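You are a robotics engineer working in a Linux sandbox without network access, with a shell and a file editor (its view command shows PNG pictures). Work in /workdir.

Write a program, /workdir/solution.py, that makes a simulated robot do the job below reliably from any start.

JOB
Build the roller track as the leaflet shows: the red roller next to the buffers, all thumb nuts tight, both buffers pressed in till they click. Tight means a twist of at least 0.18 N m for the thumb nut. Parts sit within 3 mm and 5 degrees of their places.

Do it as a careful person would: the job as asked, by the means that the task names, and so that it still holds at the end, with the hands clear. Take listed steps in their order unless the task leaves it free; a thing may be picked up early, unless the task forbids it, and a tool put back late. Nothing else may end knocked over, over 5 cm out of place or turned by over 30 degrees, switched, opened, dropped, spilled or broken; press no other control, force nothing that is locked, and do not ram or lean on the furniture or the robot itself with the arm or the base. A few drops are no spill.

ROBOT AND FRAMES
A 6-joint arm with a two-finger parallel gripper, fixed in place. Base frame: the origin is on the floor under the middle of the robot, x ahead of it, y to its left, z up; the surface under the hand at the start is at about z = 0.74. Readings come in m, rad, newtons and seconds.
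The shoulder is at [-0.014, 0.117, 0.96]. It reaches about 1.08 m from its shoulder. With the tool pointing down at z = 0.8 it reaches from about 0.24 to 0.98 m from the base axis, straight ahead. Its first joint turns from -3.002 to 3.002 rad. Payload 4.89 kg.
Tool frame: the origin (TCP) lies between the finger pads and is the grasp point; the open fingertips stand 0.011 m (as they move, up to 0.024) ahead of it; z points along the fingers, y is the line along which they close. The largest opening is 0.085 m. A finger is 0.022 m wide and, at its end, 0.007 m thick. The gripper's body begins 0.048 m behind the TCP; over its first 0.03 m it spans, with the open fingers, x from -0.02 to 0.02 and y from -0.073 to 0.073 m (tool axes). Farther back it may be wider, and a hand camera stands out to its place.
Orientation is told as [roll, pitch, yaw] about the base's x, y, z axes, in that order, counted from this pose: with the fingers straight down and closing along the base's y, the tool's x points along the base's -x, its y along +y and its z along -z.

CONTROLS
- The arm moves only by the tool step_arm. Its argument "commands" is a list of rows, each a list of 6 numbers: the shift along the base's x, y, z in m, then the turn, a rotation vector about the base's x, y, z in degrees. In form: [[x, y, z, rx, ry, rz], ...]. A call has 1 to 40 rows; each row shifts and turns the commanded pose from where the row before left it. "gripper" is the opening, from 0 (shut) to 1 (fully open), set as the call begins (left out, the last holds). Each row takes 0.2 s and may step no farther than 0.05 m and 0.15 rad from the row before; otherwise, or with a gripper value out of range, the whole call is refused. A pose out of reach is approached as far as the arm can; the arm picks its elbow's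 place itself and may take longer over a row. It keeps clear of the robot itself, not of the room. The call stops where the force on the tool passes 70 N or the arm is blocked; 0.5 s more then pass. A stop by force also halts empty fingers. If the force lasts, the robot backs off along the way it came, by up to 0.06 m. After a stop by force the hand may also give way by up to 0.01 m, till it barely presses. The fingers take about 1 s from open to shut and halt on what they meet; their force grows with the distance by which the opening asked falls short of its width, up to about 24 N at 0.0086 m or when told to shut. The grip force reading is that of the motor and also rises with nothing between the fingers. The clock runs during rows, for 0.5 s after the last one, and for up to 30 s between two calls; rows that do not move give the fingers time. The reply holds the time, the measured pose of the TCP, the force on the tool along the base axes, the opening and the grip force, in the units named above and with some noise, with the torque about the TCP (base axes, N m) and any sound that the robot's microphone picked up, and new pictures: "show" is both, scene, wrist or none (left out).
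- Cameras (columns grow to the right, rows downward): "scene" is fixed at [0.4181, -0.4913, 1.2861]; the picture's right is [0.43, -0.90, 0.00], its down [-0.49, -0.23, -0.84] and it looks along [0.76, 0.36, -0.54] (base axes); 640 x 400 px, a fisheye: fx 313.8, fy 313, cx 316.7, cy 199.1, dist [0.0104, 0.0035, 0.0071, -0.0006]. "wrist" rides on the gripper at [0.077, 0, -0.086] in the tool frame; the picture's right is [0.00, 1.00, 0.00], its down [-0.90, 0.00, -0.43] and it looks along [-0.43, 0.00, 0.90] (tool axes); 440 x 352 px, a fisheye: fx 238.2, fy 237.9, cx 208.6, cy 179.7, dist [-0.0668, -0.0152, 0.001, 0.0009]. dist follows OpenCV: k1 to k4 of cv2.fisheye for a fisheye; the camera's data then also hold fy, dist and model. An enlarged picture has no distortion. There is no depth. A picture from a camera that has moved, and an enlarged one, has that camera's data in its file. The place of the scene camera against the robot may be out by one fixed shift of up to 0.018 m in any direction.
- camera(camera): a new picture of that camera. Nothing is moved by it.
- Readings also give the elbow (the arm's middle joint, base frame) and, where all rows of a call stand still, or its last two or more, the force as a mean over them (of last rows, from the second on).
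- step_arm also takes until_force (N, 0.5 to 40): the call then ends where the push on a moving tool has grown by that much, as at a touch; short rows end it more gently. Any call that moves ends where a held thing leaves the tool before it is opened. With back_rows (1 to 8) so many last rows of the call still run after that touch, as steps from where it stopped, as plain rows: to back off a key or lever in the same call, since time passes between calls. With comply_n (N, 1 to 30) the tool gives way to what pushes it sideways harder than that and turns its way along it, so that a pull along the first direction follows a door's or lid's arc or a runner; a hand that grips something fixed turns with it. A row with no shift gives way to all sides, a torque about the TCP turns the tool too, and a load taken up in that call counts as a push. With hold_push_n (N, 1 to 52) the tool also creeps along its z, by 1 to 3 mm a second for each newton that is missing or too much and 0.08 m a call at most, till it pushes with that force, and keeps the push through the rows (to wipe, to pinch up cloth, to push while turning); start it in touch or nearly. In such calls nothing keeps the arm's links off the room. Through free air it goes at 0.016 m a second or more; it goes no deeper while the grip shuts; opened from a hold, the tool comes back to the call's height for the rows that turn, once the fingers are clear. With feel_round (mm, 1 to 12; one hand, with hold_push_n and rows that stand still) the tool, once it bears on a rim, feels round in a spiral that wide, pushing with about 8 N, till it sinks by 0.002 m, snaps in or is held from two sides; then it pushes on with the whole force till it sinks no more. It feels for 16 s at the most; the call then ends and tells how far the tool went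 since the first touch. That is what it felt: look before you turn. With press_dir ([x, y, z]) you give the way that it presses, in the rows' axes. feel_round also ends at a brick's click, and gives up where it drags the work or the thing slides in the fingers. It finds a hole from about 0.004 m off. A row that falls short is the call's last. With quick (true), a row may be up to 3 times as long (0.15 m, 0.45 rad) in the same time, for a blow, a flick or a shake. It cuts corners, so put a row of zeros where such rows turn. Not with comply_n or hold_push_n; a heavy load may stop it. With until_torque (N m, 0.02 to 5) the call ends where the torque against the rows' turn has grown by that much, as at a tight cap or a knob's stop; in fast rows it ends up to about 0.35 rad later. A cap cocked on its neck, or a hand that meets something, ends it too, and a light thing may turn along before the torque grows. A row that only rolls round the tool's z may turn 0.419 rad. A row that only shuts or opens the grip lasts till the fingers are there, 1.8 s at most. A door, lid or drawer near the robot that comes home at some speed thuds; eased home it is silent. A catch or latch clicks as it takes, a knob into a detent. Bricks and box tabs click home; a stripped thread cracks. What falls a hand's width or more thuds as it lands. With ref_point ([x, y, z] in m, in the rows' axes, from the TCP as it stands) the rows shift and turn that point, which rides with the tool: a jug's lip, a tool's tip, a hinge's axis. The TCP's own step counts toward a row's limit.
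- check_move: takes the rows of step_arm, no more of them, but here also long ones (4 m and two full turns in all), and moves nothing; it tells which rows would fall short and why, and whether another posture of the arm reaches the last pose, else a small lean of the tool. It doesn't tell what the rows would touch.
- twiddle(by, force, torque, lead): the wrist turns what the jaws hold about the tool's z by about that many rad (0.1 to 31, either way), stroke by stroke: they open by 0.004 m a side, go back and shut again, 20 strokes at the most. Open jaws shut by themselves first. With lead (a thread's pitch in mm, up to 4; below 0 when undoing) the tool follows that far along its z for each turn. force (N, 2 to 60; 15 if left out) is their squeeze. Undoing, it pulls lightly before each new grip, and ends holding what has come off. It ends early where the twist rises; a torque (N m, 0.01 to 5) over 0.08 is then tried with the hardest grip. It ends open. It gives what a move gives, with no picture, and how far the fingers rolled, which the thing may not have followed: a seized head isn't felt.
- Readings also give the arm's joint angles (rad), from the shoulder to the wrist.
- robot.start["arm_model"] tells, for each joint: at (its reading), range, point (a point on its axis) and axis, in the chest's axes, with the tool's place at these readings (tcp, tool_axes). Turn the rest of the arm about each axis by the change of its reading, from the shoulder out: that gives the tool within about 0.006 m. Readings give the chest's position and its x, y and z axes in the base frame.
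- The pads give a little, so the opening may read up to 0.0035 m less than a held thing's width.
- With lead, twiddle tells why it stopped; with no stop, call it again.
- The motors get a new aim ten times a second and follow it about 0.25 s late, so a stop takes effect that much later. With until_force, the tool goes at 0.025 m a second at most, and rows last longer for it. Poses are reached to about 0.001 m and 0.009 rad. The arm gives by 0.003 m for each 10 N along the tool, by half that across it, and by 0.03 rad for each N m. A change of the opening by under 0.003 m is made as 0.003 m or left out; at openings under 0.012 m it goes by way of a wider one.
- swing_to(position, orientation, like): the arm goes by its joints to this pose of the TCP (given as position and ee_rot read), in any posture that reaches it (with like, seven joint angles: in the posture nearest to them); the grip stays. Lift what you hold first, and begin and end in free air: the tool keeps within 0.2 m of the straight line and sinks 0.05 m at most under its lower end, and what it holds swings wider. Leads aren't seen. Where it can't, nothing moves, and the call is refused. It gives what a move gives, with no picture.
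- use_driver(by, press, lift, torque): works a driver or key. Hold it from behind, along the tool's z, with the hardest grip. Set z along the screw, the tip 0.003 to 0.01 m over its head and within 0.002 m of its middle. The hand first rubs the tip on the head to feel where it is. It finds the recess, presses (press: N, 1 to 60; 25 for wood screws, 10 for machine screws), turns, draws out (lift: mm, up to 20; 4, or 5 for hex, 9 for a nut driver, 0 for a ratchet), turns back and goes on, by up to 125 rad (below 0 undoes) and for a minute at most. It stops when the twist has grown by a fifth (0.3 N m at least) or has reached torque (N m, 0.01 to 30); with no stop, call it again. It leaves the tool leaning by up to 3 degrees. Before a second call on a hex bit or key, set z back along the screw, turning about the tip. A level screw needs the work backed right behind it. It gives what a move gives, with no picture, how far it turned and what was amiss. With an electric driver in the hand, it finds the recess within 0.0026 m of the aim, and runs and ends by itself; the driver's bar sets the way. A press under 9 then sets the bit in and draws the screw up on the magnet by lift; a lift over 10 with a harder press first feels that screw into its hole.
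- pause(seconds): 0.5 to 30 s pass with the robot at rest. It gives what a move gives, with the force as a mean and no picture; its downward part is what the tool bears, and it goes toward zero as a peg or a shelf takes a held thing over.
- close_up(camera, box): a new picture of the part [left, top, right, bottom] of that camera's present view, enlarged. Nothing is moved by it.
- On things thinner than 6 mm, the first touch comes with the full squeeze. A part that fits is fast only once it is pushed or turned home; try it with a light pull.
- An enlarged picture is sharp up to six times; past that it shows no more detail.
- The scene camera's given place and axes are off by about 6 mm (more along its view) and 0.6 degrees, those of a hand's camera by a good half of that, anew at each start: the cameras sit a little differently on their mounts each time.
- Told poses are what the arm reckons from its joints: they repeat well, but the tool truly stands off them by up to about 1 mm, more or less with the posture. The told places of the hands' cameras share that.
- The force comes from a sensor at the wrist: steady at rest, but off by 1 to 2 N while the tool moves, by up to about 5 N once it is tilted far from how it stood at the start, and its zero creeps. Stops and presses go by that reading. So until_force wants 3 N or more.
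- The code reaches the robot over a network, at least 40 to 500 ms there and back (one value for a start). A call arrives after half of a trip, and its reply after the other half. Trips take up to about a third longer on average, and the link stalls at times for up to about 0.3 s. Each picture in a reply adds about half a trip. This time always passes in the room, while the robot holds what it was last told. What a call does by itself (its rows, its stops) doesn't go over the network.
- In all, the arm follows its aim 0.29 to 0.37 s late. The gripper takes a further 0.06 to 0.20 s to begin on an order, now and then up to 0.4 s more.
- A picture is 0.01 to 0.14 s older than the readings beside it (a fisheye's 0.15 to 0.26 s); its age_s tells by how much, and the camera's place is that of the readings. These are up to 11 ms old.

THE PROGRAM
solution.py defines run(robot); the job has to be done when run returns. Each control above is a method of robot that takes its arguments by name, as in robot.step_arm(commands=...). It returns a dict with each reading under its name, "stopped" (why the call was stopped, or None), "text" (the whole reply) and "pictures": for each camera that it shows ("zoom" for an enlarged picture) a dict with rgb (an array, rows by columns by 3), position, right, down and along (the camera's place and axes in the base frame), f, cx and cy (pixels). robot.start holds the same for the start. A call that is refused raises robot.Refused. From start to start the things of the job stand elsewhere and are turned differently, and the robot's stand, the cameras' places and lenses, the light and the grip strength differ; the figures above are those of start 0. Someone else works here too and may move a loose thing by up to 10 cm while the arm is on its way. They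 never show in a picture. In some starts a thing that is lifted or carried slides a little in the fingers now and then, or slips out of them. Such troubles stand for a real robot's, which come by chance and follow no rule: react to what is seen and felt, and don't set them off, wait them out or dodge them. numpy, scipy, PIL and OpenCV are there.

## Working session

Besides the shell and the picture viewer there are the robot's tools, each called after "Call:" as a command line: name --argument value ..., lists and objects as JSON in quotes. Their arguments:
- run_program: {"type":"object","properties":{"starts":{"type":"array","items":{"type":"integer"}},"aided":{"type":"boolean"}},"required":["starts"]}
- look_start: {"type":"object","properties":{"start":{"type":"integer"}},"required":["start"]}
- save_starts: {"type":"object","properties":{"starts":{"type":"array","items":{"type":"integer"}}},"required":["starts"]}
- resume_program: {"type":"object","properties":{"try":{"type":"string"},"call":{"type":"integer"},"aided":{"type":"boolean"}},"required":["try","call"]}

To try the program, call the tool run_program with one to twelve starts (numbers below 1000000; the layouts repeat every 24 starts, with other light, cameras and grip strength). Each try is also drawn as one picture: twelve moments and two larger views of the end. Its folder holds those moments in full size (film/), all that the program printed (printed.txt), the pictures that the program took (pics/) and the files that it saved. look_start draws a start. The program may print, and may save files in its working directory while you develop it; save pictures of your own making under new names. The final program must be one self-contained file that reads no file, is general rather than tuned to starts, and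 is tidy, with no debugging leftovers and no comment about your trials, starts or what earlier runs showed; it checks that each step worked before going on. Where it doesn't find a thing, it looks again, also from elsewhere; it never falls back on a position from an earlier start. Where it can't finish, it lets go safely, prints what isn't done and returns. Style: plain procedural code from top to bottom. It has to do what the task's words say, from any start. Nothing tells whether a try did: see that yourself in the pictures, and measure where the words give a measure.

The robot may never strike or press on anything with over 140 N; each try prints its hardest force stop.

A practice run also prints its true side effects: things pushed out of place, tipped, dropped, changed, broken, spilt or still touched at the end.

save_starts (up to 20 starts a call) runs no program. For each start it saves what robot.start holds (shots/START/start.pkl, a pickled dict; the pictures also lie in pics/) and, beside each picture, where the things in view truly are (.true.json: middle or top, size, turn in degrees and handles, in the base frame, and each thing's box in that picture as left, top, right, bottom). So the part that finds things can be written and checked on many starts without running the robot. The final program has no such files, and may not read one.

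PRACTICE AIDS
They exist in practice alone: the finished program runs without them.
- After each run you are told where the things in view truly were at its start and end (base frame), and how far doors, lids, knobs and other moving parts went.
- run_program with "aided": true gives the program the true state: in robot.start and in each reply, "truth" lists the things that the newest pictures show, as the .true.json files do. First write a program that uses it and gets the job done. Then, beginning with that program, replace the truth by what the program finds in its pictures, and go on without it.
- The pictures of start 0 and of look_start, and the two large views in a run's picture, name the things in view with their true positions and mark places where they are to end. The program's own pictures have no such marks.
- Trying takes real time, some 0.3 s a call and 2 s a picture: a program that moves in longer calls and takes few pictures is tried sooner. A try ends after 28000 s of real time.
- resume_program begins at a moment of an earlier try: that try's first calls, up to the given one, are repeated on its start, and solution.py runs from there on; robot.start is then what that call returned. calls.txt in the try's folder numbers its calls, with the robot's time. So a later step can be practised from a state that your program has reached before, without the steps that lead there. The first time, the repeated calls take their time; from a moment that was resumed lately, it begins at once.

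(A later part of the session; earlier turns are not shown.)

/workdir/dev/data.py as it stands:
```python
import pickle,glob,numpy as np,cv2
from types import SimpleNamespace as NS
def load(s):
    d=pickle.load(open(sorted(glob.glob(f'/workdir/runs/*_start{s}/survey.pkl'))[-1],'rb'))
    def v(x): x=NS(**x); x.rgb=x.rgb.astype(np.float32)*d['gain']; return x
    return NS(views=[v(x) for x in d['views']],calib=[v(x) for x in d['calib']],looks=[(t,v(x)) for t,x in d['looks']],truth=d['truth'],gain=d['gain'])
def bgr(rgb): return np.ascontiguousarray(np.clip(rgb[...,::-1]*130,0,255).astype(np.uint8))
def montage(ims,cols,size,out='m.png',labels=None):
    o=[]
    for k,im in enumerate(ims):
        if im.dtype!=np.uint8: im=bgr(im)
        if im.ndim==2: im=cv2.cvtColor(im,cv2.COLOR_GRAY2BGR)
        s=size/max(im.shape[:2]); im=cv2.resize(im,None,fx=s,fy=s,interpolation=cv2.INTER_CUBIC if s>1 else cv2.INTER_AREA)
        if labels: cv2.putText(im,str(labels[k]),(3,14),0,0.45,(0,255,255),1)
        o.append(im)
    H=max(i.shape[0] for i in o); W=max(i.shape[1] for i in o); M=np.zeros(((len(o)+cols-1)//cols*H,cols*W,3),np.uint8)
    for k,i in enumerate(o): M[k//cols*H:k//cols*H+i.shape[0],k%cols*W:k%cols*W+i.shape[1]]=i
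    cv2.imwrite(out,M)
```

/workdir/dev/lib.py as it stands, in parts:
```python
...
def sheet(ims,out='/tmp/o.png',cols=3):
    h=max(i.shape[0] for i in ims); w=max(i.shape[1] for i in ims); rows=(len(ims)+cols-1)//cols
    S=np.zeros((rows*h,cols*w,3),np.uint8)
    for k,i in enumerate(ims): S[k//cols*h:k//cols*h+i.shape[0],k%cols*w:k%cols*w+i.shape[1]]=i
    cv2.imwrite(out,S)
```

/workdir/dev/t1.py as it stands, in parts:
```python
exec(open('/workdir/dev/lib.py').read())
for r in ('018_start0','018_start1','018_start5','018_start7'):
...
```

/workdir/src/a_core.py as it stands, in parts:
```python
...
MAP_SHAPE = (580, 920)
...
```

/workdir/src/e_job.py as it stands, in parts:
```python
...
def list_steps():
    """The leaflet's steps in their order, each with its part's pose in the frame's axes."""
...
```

Call:
run_program --starts '[38,39,41,43]' --aided true

```text
start 38: the program ran to its end; ended at 523 s after 285 calls; force stops 0; side effects: none; picture: runs/024_start38/film.png
truly, at the start (base frame, m): track frame middle [0.612, -0.205, 0.775], turned -67.0 degrees; steel roller middle [0.61, 0.286, 0.766], turned -92.0 degrees; steel roller middle [0.634, 0.102, 0.758], turned 12.0 degrees; steel roller middle [0.61, -0.484, 0.766], turned -93.0 degrees; steel roller middle [0.607, -0.544, 0.766], turned -93.0 degrees; steel roller middle [0.604, -0.604, 0.766], turned -93.0 degrees; red roller middle [0.608, 0.226, 0.766], turned -92.0 degrees; guide rail middle [0.803, -0.214, 0.748], turned -92.0 degrees; guide rail middle [0.854, -0.23, 0.748], turned -90.0 degrees; thumb nut middle [0.841, 0.147, 0.748], turned 75.0 degrees; thumb nut middle [0.765, 0.244, 0.748], turned -71.0 degrees; thumb nut middle [0.89, 0.234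, 0.748], turned -30.0 degrees; thumb nut middle [0.641, 0.363, 0.748], turned 94.0 degrees; rubber buffer middle [0.924, -0.411, 0.75], turned -122.0 degrees; rubber buffer middle [0.764, -0.531, 0.772], turned 21.0 degrees
truly, at the end (base frame, m): track frame middle [0.612, -0.205, 0.775], turned -67.0 degrees; steel roller middle [0.571, -0.082, 0.789], turned -78.0 degrees; steel roller middle [0.558, -0.219, 0.755], turned -157.0 degrees; steel roller middle [0.61, -0.484, 0.766], turned -93.0 degrees; steel roller middle [0.607, -0.544, 0.766], turned -93.0 degrees; steel roller middle [0.604, -0.604, 0.766], turned -93.0 degrees; red roller middle [0.608, 0.226, 0.766], turned -92.0 degrees; guide rail middle [0.748, 0.037, 0.748], turned -22.0 degrees; guide rail middle [0.849, 0.247, 0.749], turned 20.0 degrees; thumb nut middle [0.52, 0.489, 0.753], turned -130.0 degrees; thumb nut middle [0.554, 0.644, 0.748], turned 18.0 degrees; thumb nut middle [0.561, 0.714, 0.75], turned 66.0 degrees; rubber buffer middle [0.415, 0.707, 0.75], turned -176.0 degrees; rubber buffer middle [0.424, -0.396, 0.75], turned -114.0 degrees; roller cradle middle [0.608, 0.226, 0.755], turned -92.0 degrees

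start 39: the program ran to its end; ended at 584 s after 297 calls; force stops 0; side effects: none; picture: runs/024_start39/film.png
truly, at the start (base frame, m): track frame middle [0.529, -0.276, 0.775], turned 33.0 degrees; steel roller middle [0.513, 0.203, 0.766], turned -70.0 degrees; steel roller middle [0.578, 0.044, 0.759], turned 177.0 degrees; steel roller middle [0.616, -0.509, 0.766], turned -102.0 degrees; steel roller middle [0.604, -0.567, 0.766], turned -102.0 degrees; steel roller middle [0.591, -0.626, 0.766], turned -102.0 degrees; red roller middle [0.533, 0.147, 0.766], turned -70.0 degrees; guide rail middle [0.762, -0.301, 0.748], turned -91.0 degrees; guide rail middle [0.8, -0.339, 0.748], turned -90.0 degrees; thumb nut middle [0.792, -0.043, 0.748], turned -174.0 degrees; thumb nut middle [0.866, 0.03, 0.748], turned 139.0 degrees; thumb nut middle [0.794, 0.14, 0.748], turned -1.0 degrees; thumb nut middle [0.89, 0.251, 0.748], turned -144.0 degrees; rubber buffer middle [0.876, -0.489, 0.75], turned -66.0 degrees; rubber buffer middle [0.811, -0.694, 0.75], turned 31.0 degrees; roller cradle middle [0.604, -0.567, 0.755], turned -102.0 degrees
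truly, at the end (base frame, m): track frame middle [0.529, -0.276, 0.775], turned 33.0 degrees; steel roller middle [0.527, -0.335, 0.755], turned -55.0 degrees; steel roller middle [0.535, -0.264, 0.791], turned -138.0 degrees; steel roller middle [0.616, -0.509, 0.766], turned -102.0 degrees; steel roller middle [0.604, -0.567, 0.766], turned -102.0 degrees; steel roller middle [0.591, -0.626, 0.766], turned -102.0 degrees; red roller middle [0.533, 0.147, 0.766], turned -70.0 degrees; guide rail middle [0.42, 0.71, 0.748], turned 56.0 degrees; guide rail middle [0.73, -0.091, 0.748], turned -62.0 degrees; thumb nut middle [0.417, 0.444, 0.753], turned -134.0 degrees; thumb nut middle [0.342, -0.438, 0.748], turned 89.0 degrees; thumb nut middle [0.286, 0.624, 0.748], turned -25.0 degrees; thumb nut middle [0.813, 0.227, 0.748], turned -144.0 degrees; rubber buffer middle [0.345, -0.676, 0.75], turned 148.0 degrees; rubber buffer middle [0.785, 0.049, 0.75], turned 144.0 degrees; roller cradle middle [0.604, -0.567, 0.755], turned -102.0 degrees
truly, parts that move: paper lid turns from 0 (shut) to 100 (open) degrees: -0 at the start, -0 to -0 on the way, -0 at the end; station power switch turns from -14 (shut) to 14 (open) degrees: 14 at the start, 14 to 14 on the way, 14 at the end; label remover bottle trigger turns from 0 (shut) to 20 (open) degrees: -0 at the start, -0 to -0 on the way, -0 at the end

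start 41: the program ran to its end; ended at 602 s after 286 calls; force stops 0; side effects: none; picture: runs/024_start41/film.png
truly, at the start (base frame, m): track frame middle [0.545, -0.12, 0.775], turned 54.0 degrees; steel roller middle [0.662, 0.26, 0.766], turned -95.0 degrees; steel roller middle [0.652, 0.14, 0.766], turned -95.0 degrees; steel roller middle [0.59, -0.54, 0.766], turned -97.0 degrees; steel roller middle [0.583, -0.599, 0.766], turned -97.0 degrees; steel roller middle [0.575, -0.659, 0.766], turned -97.0 degrees; red roller middle [0.657, 0.2, 0.766], turned -95.0 degrees; guide rail middle [0.585, -0.374, 0.748], turned 179.0 degrees; guide rail middle [0.831, -0.246, 0.748], turned -93.0 degrees; thumb nut middle [0.84, 0.136, 0.748], turned -109.0 degrees; thumb nut middle [0.909, 0.15, 0.748], turned -100.0 degrees; thumb nut middle [0.959, 0.219, 0.748], turned -105.0 degrees; thumb nut middle [0.889, 0.2, 0.748], turned 84.0 degrees; rubber buffer middle [0.807, -0.442, 0.75], turned 84.0 degrees; rubber buffer middle [0.745, -0.619, 0.772], turned -27.0 degrees; roller cradle middle [0.583, -0.599, 0.755], turned -97.0 degrees
truly, at the end (base frame, m): track frame middle [0.545, -0.12, 0.775], turned 54.0 degrees; steel roller middle [0.555, -0.199, 0.769], turned -44.0 degrees; steel roller middle [0.506, -0.194, 0.755], turned 3.0 degrees; steel roller middle [0.59, -0.54, 0.766], turned -97.0 degrees; steel roller middle [0.583, -0.599, 0.766], turned -97.0 degrees; steel roller middle [0.575, -0.659, 0.766], turned -97.0 degrees; red roller middle [0.657, 0.2, 0.766], turned -95.0 degrees; guide rail middle [0.418, 0.656, 0.748], turned -163.0 degrees; guide rail middle [0.466, 0.428, 0.748], turned 74.0 degrees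; thumb nut middle [0.494, 0.28, 0.753], turned -153.0 degrees; thumb nut middle [0.341, 0.54, 0.748], turned -22.0 degrees; thumb nut middle [0.325, 0.567, 0.748], turned -11.0 degrees; thumb nut middle [0.553, 0.79, 0.748], turned 141.0 degrees; rubber buffer middle [0.431, 0.772, 0.75], turned -17.0 degrees; rubber buffer middle [0.598, -0.331, 0.75], turned -78.0 degrees

start 43: the program ran to its end; ended at 608 s after 309 calls; force stops 0; side effects: track nut0 on the floor; track nut2 on the floor; picture: runs/024_start43/film.png
truly, at the start (base frame, m): track frame middle [0.566, -0.268, 0.775], turned -96.0 degrees; steel roller middle [0.584, 0.255, 0.766], turned -73.0 degrees; steel roller middle [0.607, 0.037, 0.755], turned 16.0 degrees; steel roller middle [0.563, -0.537, 0.766], turned -97.0 degrees; steel roller middle [0.555, -0.597, 0.766], turned -97.0 degrees; steel roller middle [0.547, -0.656, 0.766], turned -97.0 degrees; red roller middle [0.602, 0.198, 0.766], turned -73.0 degrees; guide rail middle [0.726, -0.319, 0.748], turned 98.0 degrees; guide rail middle [0.789, -0.281, 0.748], turned -89.0 degrees; thumb nut middle [0.782, -0.037, 0.748], turned -174.0 degrees; thumb nut middle [0.76, 0.17, 0.748], turned 32.0 degrees; thumb nut middle [0.835, 0.204, 0.748], turned -16.0 degrees; thumb nut middle [0.706, 0.336, 0.748], turned -13.0 degrees; rubber buffer middle [0.86, -0.379, 0.75], turned -70.0 degrees; rubber buffer middle [0.892, -0.487, 0.75], turned 172.0 degrees
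truly, at the end (base frame, m): track frame middle [0.566, -0.268, 0.775], turned -96.0 degrees; steel roller middle [0.531, -0.277, 0.782], turned -108.0 degrees; steel roller middle [0.559, -0.363, 0.755], turned 123.0 degrees; steel roller middle [0.563, -0.537, 0.766], turned -97.0 degrees; steel roller middle [0.555, -0.597, 0.766], turned -97.0 degrees; steel roller middle [0.547, -0.656, 0.766], turned -97.0 degrees; red roller middle [0.602, 0.198, 0.766], turned -73.0 degrees; guide rail middle [0.405, 0.805, 0.748], turned -99.0 degrees; guide rail middle [0.358, 0.575, 0.749], turned 91.0 degrees; thumb nut middle [0.455, 0.417, 0.748], turned -34.0 degrees; thumb nut middle [0.741, -0.03, 0.753], turned 178.0 degrees; rubber buffer middle [0.351, -0.424, 0.75], turned -178.0 degrees; rubber buffer middle [0.304, -0.65, 0.75], turned 127.0 degrees; roller cradle middle [0.555, -0.597, 0.755], turned -97.0 degrees; buffer block middle [0.751, -0.54, 0.747], turned -90.0 degrees
truly, parts that move: paper lid turns from 0 (shut) to 100 (open) degrees: -0 at the start, -0 to -0 on the way, -0 at the end
```

Call:
resume_program --try "023_start38" --call 312 --aided true

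```text
start 38: the program ran to its end; ended at 821 s after 147 calls; force stops 0; side effects: none; picture: runs/025_start38/film.png
truly, at the start (base frame, m): track frame middle [0.612, -0.205, 0.775], turned -67.0 degrees; steel roller middle [0.61, 0.286, 0.766], turned -92.0 degrees; steel roller middle [0.634, 0.102, 0.758], turned 12.0 degrees; steel roller middle [0.61, -0.484, 0.766], turned -93.0 degrees; steel roller middle [0.607, -0.544, 0.766], turned -93.0 degrees; steel roller middle [0.604, -0.604, 0.766], turned -93.0 degrees; red roller middle [0.608, 0.226, 0.766], turned -92.0 degrees; guide rail middle [0.803, -0.214, 0.748], turned -92.0 degrees; guide rail middle [0.854, -0.23, 0.748], turned -90.0 degrees; thumb nut middle [0.841, 0.147, 0.748], turned 75.0 degrees; thumb nut middle [0.765, 0.244, 0.748], turned -71.0 degrees; thumb nut middle [0.89, 0.234, 0.748], turned -30.0 degrees; thumb nut middle [0.641, 0.363, 0.748], turned 94.0 degrees; rubber buffer middle [0.924, -0.411, 0.75], turned -122.0 degrees; rubber buffer middle [0.764, -0.531, 0.772], turned 21.0 degrees
truly, at the end (base frame, m): track frame middle [0.612, -0.205, 0.775], turned -67.0 degrees; steel roller middle [0.583, -0.136, 0.776], turned -67.0 degrees; steel roller middle [0.562, -0.09, 0.776], turned 113.0 degrees; steel roller middle [0.602, -0.183, 0.776], turned 113.0 degrees; steel roller middle [0.622, -0.228, 0.776], turned -67.0 degrees; steel roller middle [0.642, -0.274, 0.776], turned -67.0 degrees; red roller middle [0.661, -0.32, 0.776], turned -67.0 degrees; guide rail middle [0.537, -0.238, 0.792], turned -67.0 degrees; guide rail middle [0.686, -0.174, 0.792], turned -67.0 degrees; thumb nut middle [0.556, -0.174, 0.784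], turned 40.0 degrees; thumb nut middle [0.604, -0.155, 0.786], turned -67.0 degrees; thumb nut middle [0.697, -0.418, 0.753], turned 159.0 degrees; thumb nut middle [0.64, -0.188, 0.753], turned 71.0 degrees; rubber buffer middle [0.582, -0.271, 0.767], turned 104.0 degrees; rubber buffer middle [0.526, -0.128, 0.789], turned -123.0 degrees; roller cradle middle [0.607, -0.544, 0.755], turned -93.0 degrees
truly, parts that move: paper lid turns from 0 (shut) to 100 (open) degrees: -0 at the start, -0 to -0 on the way, -0 at the end
```

Call:
resume_program --try "023_start39" --call 310 --aided true

```text
start 39: the program ran to its end; ended at 914 s after 142 calls; force stops 0; side effects: none; picture: runs/026_start39/film.png
truly, at the start (base frame, m): track frame middle [0.529, -0.276, 0.775], turned 33.0 degrees; steel roller middle [0.513, 0.203, 0.766], turned -70.0 degrees; steel roller middle [0.578, 0.044, 0.759], turned 177.0 degrees; steel roller middle [0.616, -0.509, 0.766], turned -102.0 degrees; steel roller middle [0.604, -0.567, 0.766], turned -102.0 degrees; steel roller middle [0.591, -0.626, 0.766], turned -102.0 degrees; red roller middle [0.533, 0.147, 0.766], turned -70.0 degrees; guide rail middle [0.762, -0.301, 0.748], turned -91.0 degrees; guide rail middle [0.8, -0.339, 0.748], turned -90.0 degrees; thumb nut middle [0.792, -0.043, 0.748], turned -174.0 degrees; thumb nut middle [0.866, 0.03, 0.748], turned 139.0 degrees; thumb nut middle [0.794, 0.14, 0.748], turned -1.0 degrees; thumb nut middle [0.89, 0.251, 0.748], turned -144.0 degrees; rubber buffer middle [0.876, -0.489, 0.75], turned -66.0 degrees; rubber buffer middle [0.811, -0.694, 0.75], turned 31.0 degrees; roller cradle middle [0.604, -0.567, 0.755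], turned -102.0 degrees
truly, at the end (base frame, m): track frame middle [0.529, -0.276, 0.775], turned 33.0 degrees; steel roller middle [0.424, -0.345, 0.776], turned -147.0 degrees; steel roller middle [0.466, -0.316, 0.776], turned -147.0 degrees; steel roller middle [0.508, -0.29, 0.776], turned -147.0 degrees; steel roller middle [0.55, -0.262, 0.776], turned 33.0 degrees; steel roller middle [0.591, -0.235, 0.776], turned -147.0 degrees; red roller middle [0.633, -0.207, 0.776], turned 33.0 degrees; guide rail middle [0.573, -0.344, 0.792], turned 34.0 degrees; guide rail middle [0.485, -0.208, 0.792], turned 33.0 degrees; thumb nut middle [0.63, -0.238, 0.748], turned -12.0 degrees; thumb nut middle [0.613, -0.204, 0.752], turned 118.0 degrees; thumb nut middle [0.46, -0.351, 0.784], turned -74.0 degrees; rubber buffer middle [0.533, -0.279, 0.75], turned 35.0 degrees; rubber buffer middle [0.511, -0.251, 0.76], turned 48.0 degrees; roller cradle middle [0.604, -0.567, 0.755], turned -102.0 degrees; leaflet middle [0.938, -0.226, 0.873], turned -87.0 degrees
truly, parts that move: paper lid turns from 0 (shut) to 100 (open) degrees: -0 at the start, -0 to -0 on the way, -0 at the end; label remover bottle trigger turns from 0 (shut) to 20 (open) degrees: -0 at the start, -0 to -0 on the way, -0 at the end
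```

```bash
cd /workdir; grep -H DROP runs/02[456]*/log.txt | sed 's/runs.//; s/.log.txt//; s/  */ /g' | cut -c1-170
```

```text
024_start38: 132.1 c60 DROP thumb nut [0.45 0.62 0.75] -> [0.56 0.71 0.75] yaw 72.0 tilt 39 [0.735, 0.767] in frame [-862.59 308. 11. ]
024_start38: 171.7 c85 DROP thumb nut [0.45 0.56 0.75] -> [0.61 0.56 0.75] yaw -139.0 tilt 168 [0.739, 0.762] in frame [-705.49 296.98 10. ]
024_start38: 211.3 c110 DROP thumb nut [0.45 0.53 0.75] -> [0.52 0.49 0.75] yaw -130.0 tilt 90 [0.735, 0.77] in frame [-675.51 185.53 13. ]
024_start38: 254.3 c135 DROP thumb nut [0.42 0.71 0.75] -> [0.56 0.71 0.75] yaw 66.0 tilt 35 [0.735, 0.766] in frame [-866.81 310.86 10. ]
024_start38: 304.2 c160 DROP buffer [ 0.42 -0.4 0.75] -> [ 0.42 -0.4 0.75] yaw -114.0 tilt 90 [0.738, 0.761] in frame [ 102.35 -247.35 10. ]
024_start38: 346.1 c183 DROP buffer [0.42 0.68 0.75] -> [0.41 0.71 0.75] yaw -176.0 tilt 90 [0.736, 0.763] in frame [-917.18 173.65 10. ]
024_start38: 395.6 c206 DROP guide rail [0.78 0.05 0.75] -> [0.73 0.03 0.76] yaw -16.0 tilt 6 [0.74, 0.789] in frame [-167.53 195.62 24. ]
024_start38: 436.8 c231 DROP guide rail [0.84 0.23 0.75] -> [0.85 0.25 0.75] yaw 20.0 tilt 90 [0.74, 0.758] in frame [-324.54 394.4 9. ]
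024_start38: 479.8 c256 DROP steel roller [ 0.66 -0.17 0.76] -> [ 0.56 -0.22 0.76] yaw -157.0 tilt 169 [0.738, 0.773] in frame [ -8.54 -55.02 15. ]
024_start38: 518.4 c281 DROP steel roller [ 0.57 -0.07 0.76] -> [ 0.57 -0.08 0.79] yaw -78.0 tilt 38 [0.756, 0.822] in frame [-129.68 10.27 49. ]
024_start39: 131.4 c57 DROP thumb nut [0.39 0.53 0.75] -> [0.42 0.44 0.75] yaw -134.0 tilt 90 [0.735, 0.771] in frame [301.2 663.61 13. ]
024_start39: 175.9 c82 DROP thumb nut [0.39 0.74 0.75] -> [0.29 0.62 0.75] yaw -26.0 tilt 180 [0.74, 0.756] in frame [290.88 883.2 8. ]
024_start39: 223.3 c107 DROP thumb nut [ 0.39 -0.58 0.75] -> [ 0.34 -0.44 0.75] yaw 89.0 tilt 0 [0.74, 0.756] in frame [-245. -32.96 8. ]
024_start39: 266.6 c132 DROP thumb nut [0.81 0.14 0.75] -> [0.81 0.23 0.75] yaw -144.0 tilt 0 [0.74, 0.756] in frame [513.46 265.05 8. ]
024_start39: 320.1 c157 DROP buffer [ 0.39 -0.64 0.75] -> [ 0.34 -0.68 0.75] yaw 148.0 tilt 90 [0.736, 0.764] in frame [-372.95 -233.66 10. ]
024_start39: 395.7 c199 DROP buffer [0.78 0.08 0.75] -> [0.79 0.05 0.75] yaw 144.0 tilt 90 [0.738, 0.761] in frame [392.47 131.52 10. ]
024_start39: 443.6 c222 DROP guide rail [0.39 0.74 0.75] -> [0.42 0.71 0.75] yaw 56.0 tilt 180 [0.74, 0.756] in frame [449.52 884.44 8. ]
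024_start39: 486.9 c247 DROP guide rail [ 0.72 -0.07 0.75] -> [ 0.73 -0.09 0.75] yaw -62.0 tilt 0 [0.74, 0.756] in frame [269.73 44.58 8. ]
024_start39: 533.5 c270 DROP steel roller [ 0.53 -0.35 0.76] -> [ 0.52 -0.32 0.76] yaw -55.0 tilt 49 [0.734, 0.776] in frame [-34.21 -32.42 15. ]
024_start39: 579.2 c293 DROP steel roller [ 0.52 -0.26 0.76] -> [ 0.54 -0.26 0.79] yaw -138.0 tilt 8 [0.765, 0.817] in frame [11.8 6.77 51. ]
024_start41: 138.9 c59 DROP thumb nut [0.42 0.41 0.75] -> [0.49 0.28 0.75] yaw -153.0 tilt 90 [0.735, 0.771] in frame [295.34 275.25 13. ]
024_start41: 186.5 c84 DROP thumb nut [0.45 0.71 0.75] -> [0.55 0.79 0.75] yaw 141.0 tilt 180 [0.74, 0.756] in frame [743.61 525.53 8. ]
024_start41: 232.2 c109 DROP thumb nut [0.42 0.59 0.75] -> [0.34 0.54 0.75] yaw -22.0 tilt 180 [0.74, 0.756] in frame [416.84 551.38 8. ]
024_start41: 280.1 c134 DROP thumb nut [0.42 0.71 0.75] -> [0.55 0.79 0.75] yaw 141.0 tilt 180 [0.74, 0.756] in frame [743.61 525.53 8. ]
024_start41: 335.3 c160 DROP buffer [0.42 0.74 0.75] -> [0.43 0.77 0.75] yaw -17.0 tilt 90 [0.738, 0.761] in frame [657.68 613.99 10. ]
024_start41: 397.4 c184 DROP buffer [ 0.72 -0.22 0.75] -> [ 0.6 -0.33 0.75] yaw -78.0 tilt 90 [0.736, 0.764] in frame [-139.58 -166.32 10. ]
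024_start41: 449.8 c209 DROP guide rail [0.45 0.65 0.75] -> [0.42 0.66 0.75] yaw -163.0 tilt 180 [0.74, 0.756] in frame [555.97 556.72 8. ]
024_start41: 502.3 c232 DROP guide rail [0.45 0.44 0.75] -> [0.47 0.43 0.75] yaw 74.0 tilt 0 [0.74, 0.756] in frame [399.05 384.49 8. ]
024_start41: 548.1 c255 DROP steel roller [ 0.51 -0.24 0.76] -> [ 0.51 -0.19 0.76] yaw 2.0 tilt 139 [0.734, 0.776] in frame [-82.21 -11.59 15. ]
024_start41: 594.0 c280 DROP steel roller [ 0.53 -0.15 0.76] -> [ 0.51 -0.19 0.76] yaw 3.0 tilt 139 [0.734, 0.776] in frame [-82.21 -11.59 15. ]
024_start43: 130.2 c59 DROP thumb nut [0.39 0.56 0.75] -> [0.46 0.42 0.75] yaw -34.0 tilt 180 [0.74, 0.756] in frame [-668.14 -186.66 8. ]
024_start43: 176.5 c84 DROP thumb nut [0.39 0.59 0.75] -> [0.36 0.66 0.75] yaw -172.0 tilt 90 [0.737, 0.768] in frame [-893.59 -311.62 13. ]
024_start43: 224.0 c109 DROP thumb nut [ 0.36 -0.52 0.75] -> [ 0.74 -0.03 0.75] yaw 178.0 tilt 90 [0.735, 0.771] in frame [-255.87 147.47 13. ]
024_start43: 282.7 c142 DROP thumb nut [ 0.36 -0.55 0.75] -> [ 0.74 -0.03 0.75] yaw 178.0 tilt 90 [0.735, 0.771] in frame [-255.87 147.47 13. ]
024_start43: 362.0 c184 DROP buffer [ 0.36 -0.58 0.75] -> [ 0.35 -0.42 0.75] yaw -178.0 tilt 90 [0.736, 0.764] in frame [ 179.22 -196.09 10. ]
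024_start43: 407.4 c209 DROP buffer [ 0.36 -0.61 0.75] -> [ 0.3 -0.65 0.75] yaw 127.0 tilt 90 [0.738, 0.761] in frame [ 409.05 -217.56 10. ]
024_start43: 460.0 c234 DROP guide rail [0.39 0.77 0.75] -> [0.41 0.81 0.75] yaw -99.0 tilt 0 [0.74, 0.756] in frame [-1048.13 -279.68 8. ]
024_start43: 511.8 c257 DROP guide rail [0.36 0.56 0.75] -> [0.36 0.57 0.75] yaw 91.0 tilt 90 [0.74, 0.758] in frame [-814.32 -300.7 9. ]
024_start43: 558.4 c280 DROP steel roller [ 0.49 -0.35 0.76] -> [ 0.55 -0.35 0.76] yaw 127.0 tilt 167 [0.737, 0.773] in frame [82.8 -9.69 15. ]
024_start43: 603.4 c305 DROP steel roller [ 0.52 -0.26 0.76] -> [ 0.53 -0.28 0.78] yaw -108.0 tilt 25 [0.733, 0.831] in frame [ 13.04 -33.63 42. ]
025_start38: 614.8 c21 DROP thumb nut [ 0.66 -0.19 0.75] -> [ 0.64 -0.19 0.75] yaw 71.0 tilt 90 [0.735, 0.771] in frame [-5.39 32.42 13. ]
025_start38: 651.1 c44 DROP thumb nut [ 0.63 -0.16 0.75] -> [ 0.64 -0.19 0.75] yaw 71.0 tilt 90 [0.735, 0.771] in frame [-5.39 32.42 13. ]
025_start38: 688.1 c67 DROP thumb nut [ 0.54 -0.12 0.75] -> [ 0.56 -0.17 0.78] yaw 40.0 tilt 27 [0.769, 0.799] in frame [-51.87 -39.14 44. ]
025_start38: 728.0 c92 DROP thumb nut [ 0.65 -0.34 0.75] -> [ 0.7 -0.42 0.75] yaw 159.0 tilt 90 [0.74, 0.766] in frame [228.68 -4.48 13. ]
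025_start38: 780.0 c118 DROP buffer [ 0.58 -0.12 0.75] -> [ 0.53 -0.13 0.79] yaw -123.0 tilt 124 [0.761, 0.816] in frame [-104.99 -49.28 49. ]
025_start38: 818.4 c143 DROP buffer [ 0.6 -0.3 0.75] -> [ 0.58 -0.27 0.77] yaw 104.0 tilt 144 [0.737, 0.797] in frame [ 48.53 -53.28 27. ]
026_start39: 692.5 c21 DROP thumb nut [ 0.63 -0.28 0.75] -> [ 0.63 -0.24 0.75] yaw -12.0 tilt 0 [0.74, 0.756] in frame [105.2 -22.95 8. ]
026_start39: 735.6 c46 DROP thumb nut [ 0.45 -0.36 0.75] -> [ 0.46 -0.35 0.78] yaw -74.0 tilt 29 [0.77, 0.797] in frame [-98.92 -24.58 44. ]
026_start39: 779.4 c69 DROP thumb nut [ 0.65 -0.23 0.75] -> [ 0.63 -0.24 0.75] yaw -12.0 tilt 0 [0.74, 0.756] in frame [105.2 -22.95 8. ]
026_start39: 819.1 c92 DROP thumb nut [ 0.64 -0.28 0.75] -> [ 0.63 -0.24 0.75] yaw -12.0 tilt 0 [0.74, 0.756] in frame [105.2 -22.95 8. ]
026_start39: 867.6 c115 DROP buffer [ 0.53 -0.3 0.75] -> [ 0.53 -0.28 0.75] yaw 35.0 tilt 90 [0.738, 0.761] in frame [ 1.57 -4.23 10. ]
026_start39: 909.5 c138 DROP buffer [ 0.51 -0.3 0.75] -> [ 0.53 -0.28 0.75] yaw 35.0 tilt 90 [0.738, 0.761] in frame [ 1.57 -4.23 10. ]
```

```bash
cd /workdir && cat > dev/drops.py <<'E'
exec(open('/workdir/dev/lib.py').read())
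def loaddrops(pat):
    out=[]
    for f in sorted(glob.glob('/workdir/runs/%s/drops.pkl'%pat)):
        for k,d in enumerate(pickle.load(open(f,'rb'))):
            d=NS(**d); d.views=[NS(**v,rgb=cv2.GaussianBlur(v['raw'].astype(np.float32),(0,0),0.6)*d.gain) for v in d.views]
            d.tag=f.split('/')[-2].replace('_start','s')+'#%d'%k
            steps=list_steps()
            for s,x in zip(steps,d.done): s.done=x
            d.job=NS(mount=d.mount,table=0.74,shoulder=np.array([0.06,0,0.96]),gain=d.gain,bench=np.ones(MAP_SHAPE,bool),frame=d.frame,steps=steps,leaflet=None)
            out.append(d)
    return out
E
cat > /tmp/a.py <<'E'
exec(open('/workdir/dev/drops.py').read())
ims=[]
for d in loaddrops('02[456]*'):
    if d.kind=='thumb nut' or (d.kind=='buffer' and d.tag[:3]!='024'):
        for v in d.views[1:2]:
            im=cv2.resize(v.raw[...,::-1],(210,210),interpolation=cv2.INTER_AREA); cv2.putText(im,'%s t%d'%(d.tag,d.truth['tilt']),(3,12),0,0.42,(255,255,255),1); ims.append(im)
sheet(ims,cols=7)
E
python /tmp/a.py
```

```text
(no output)
```

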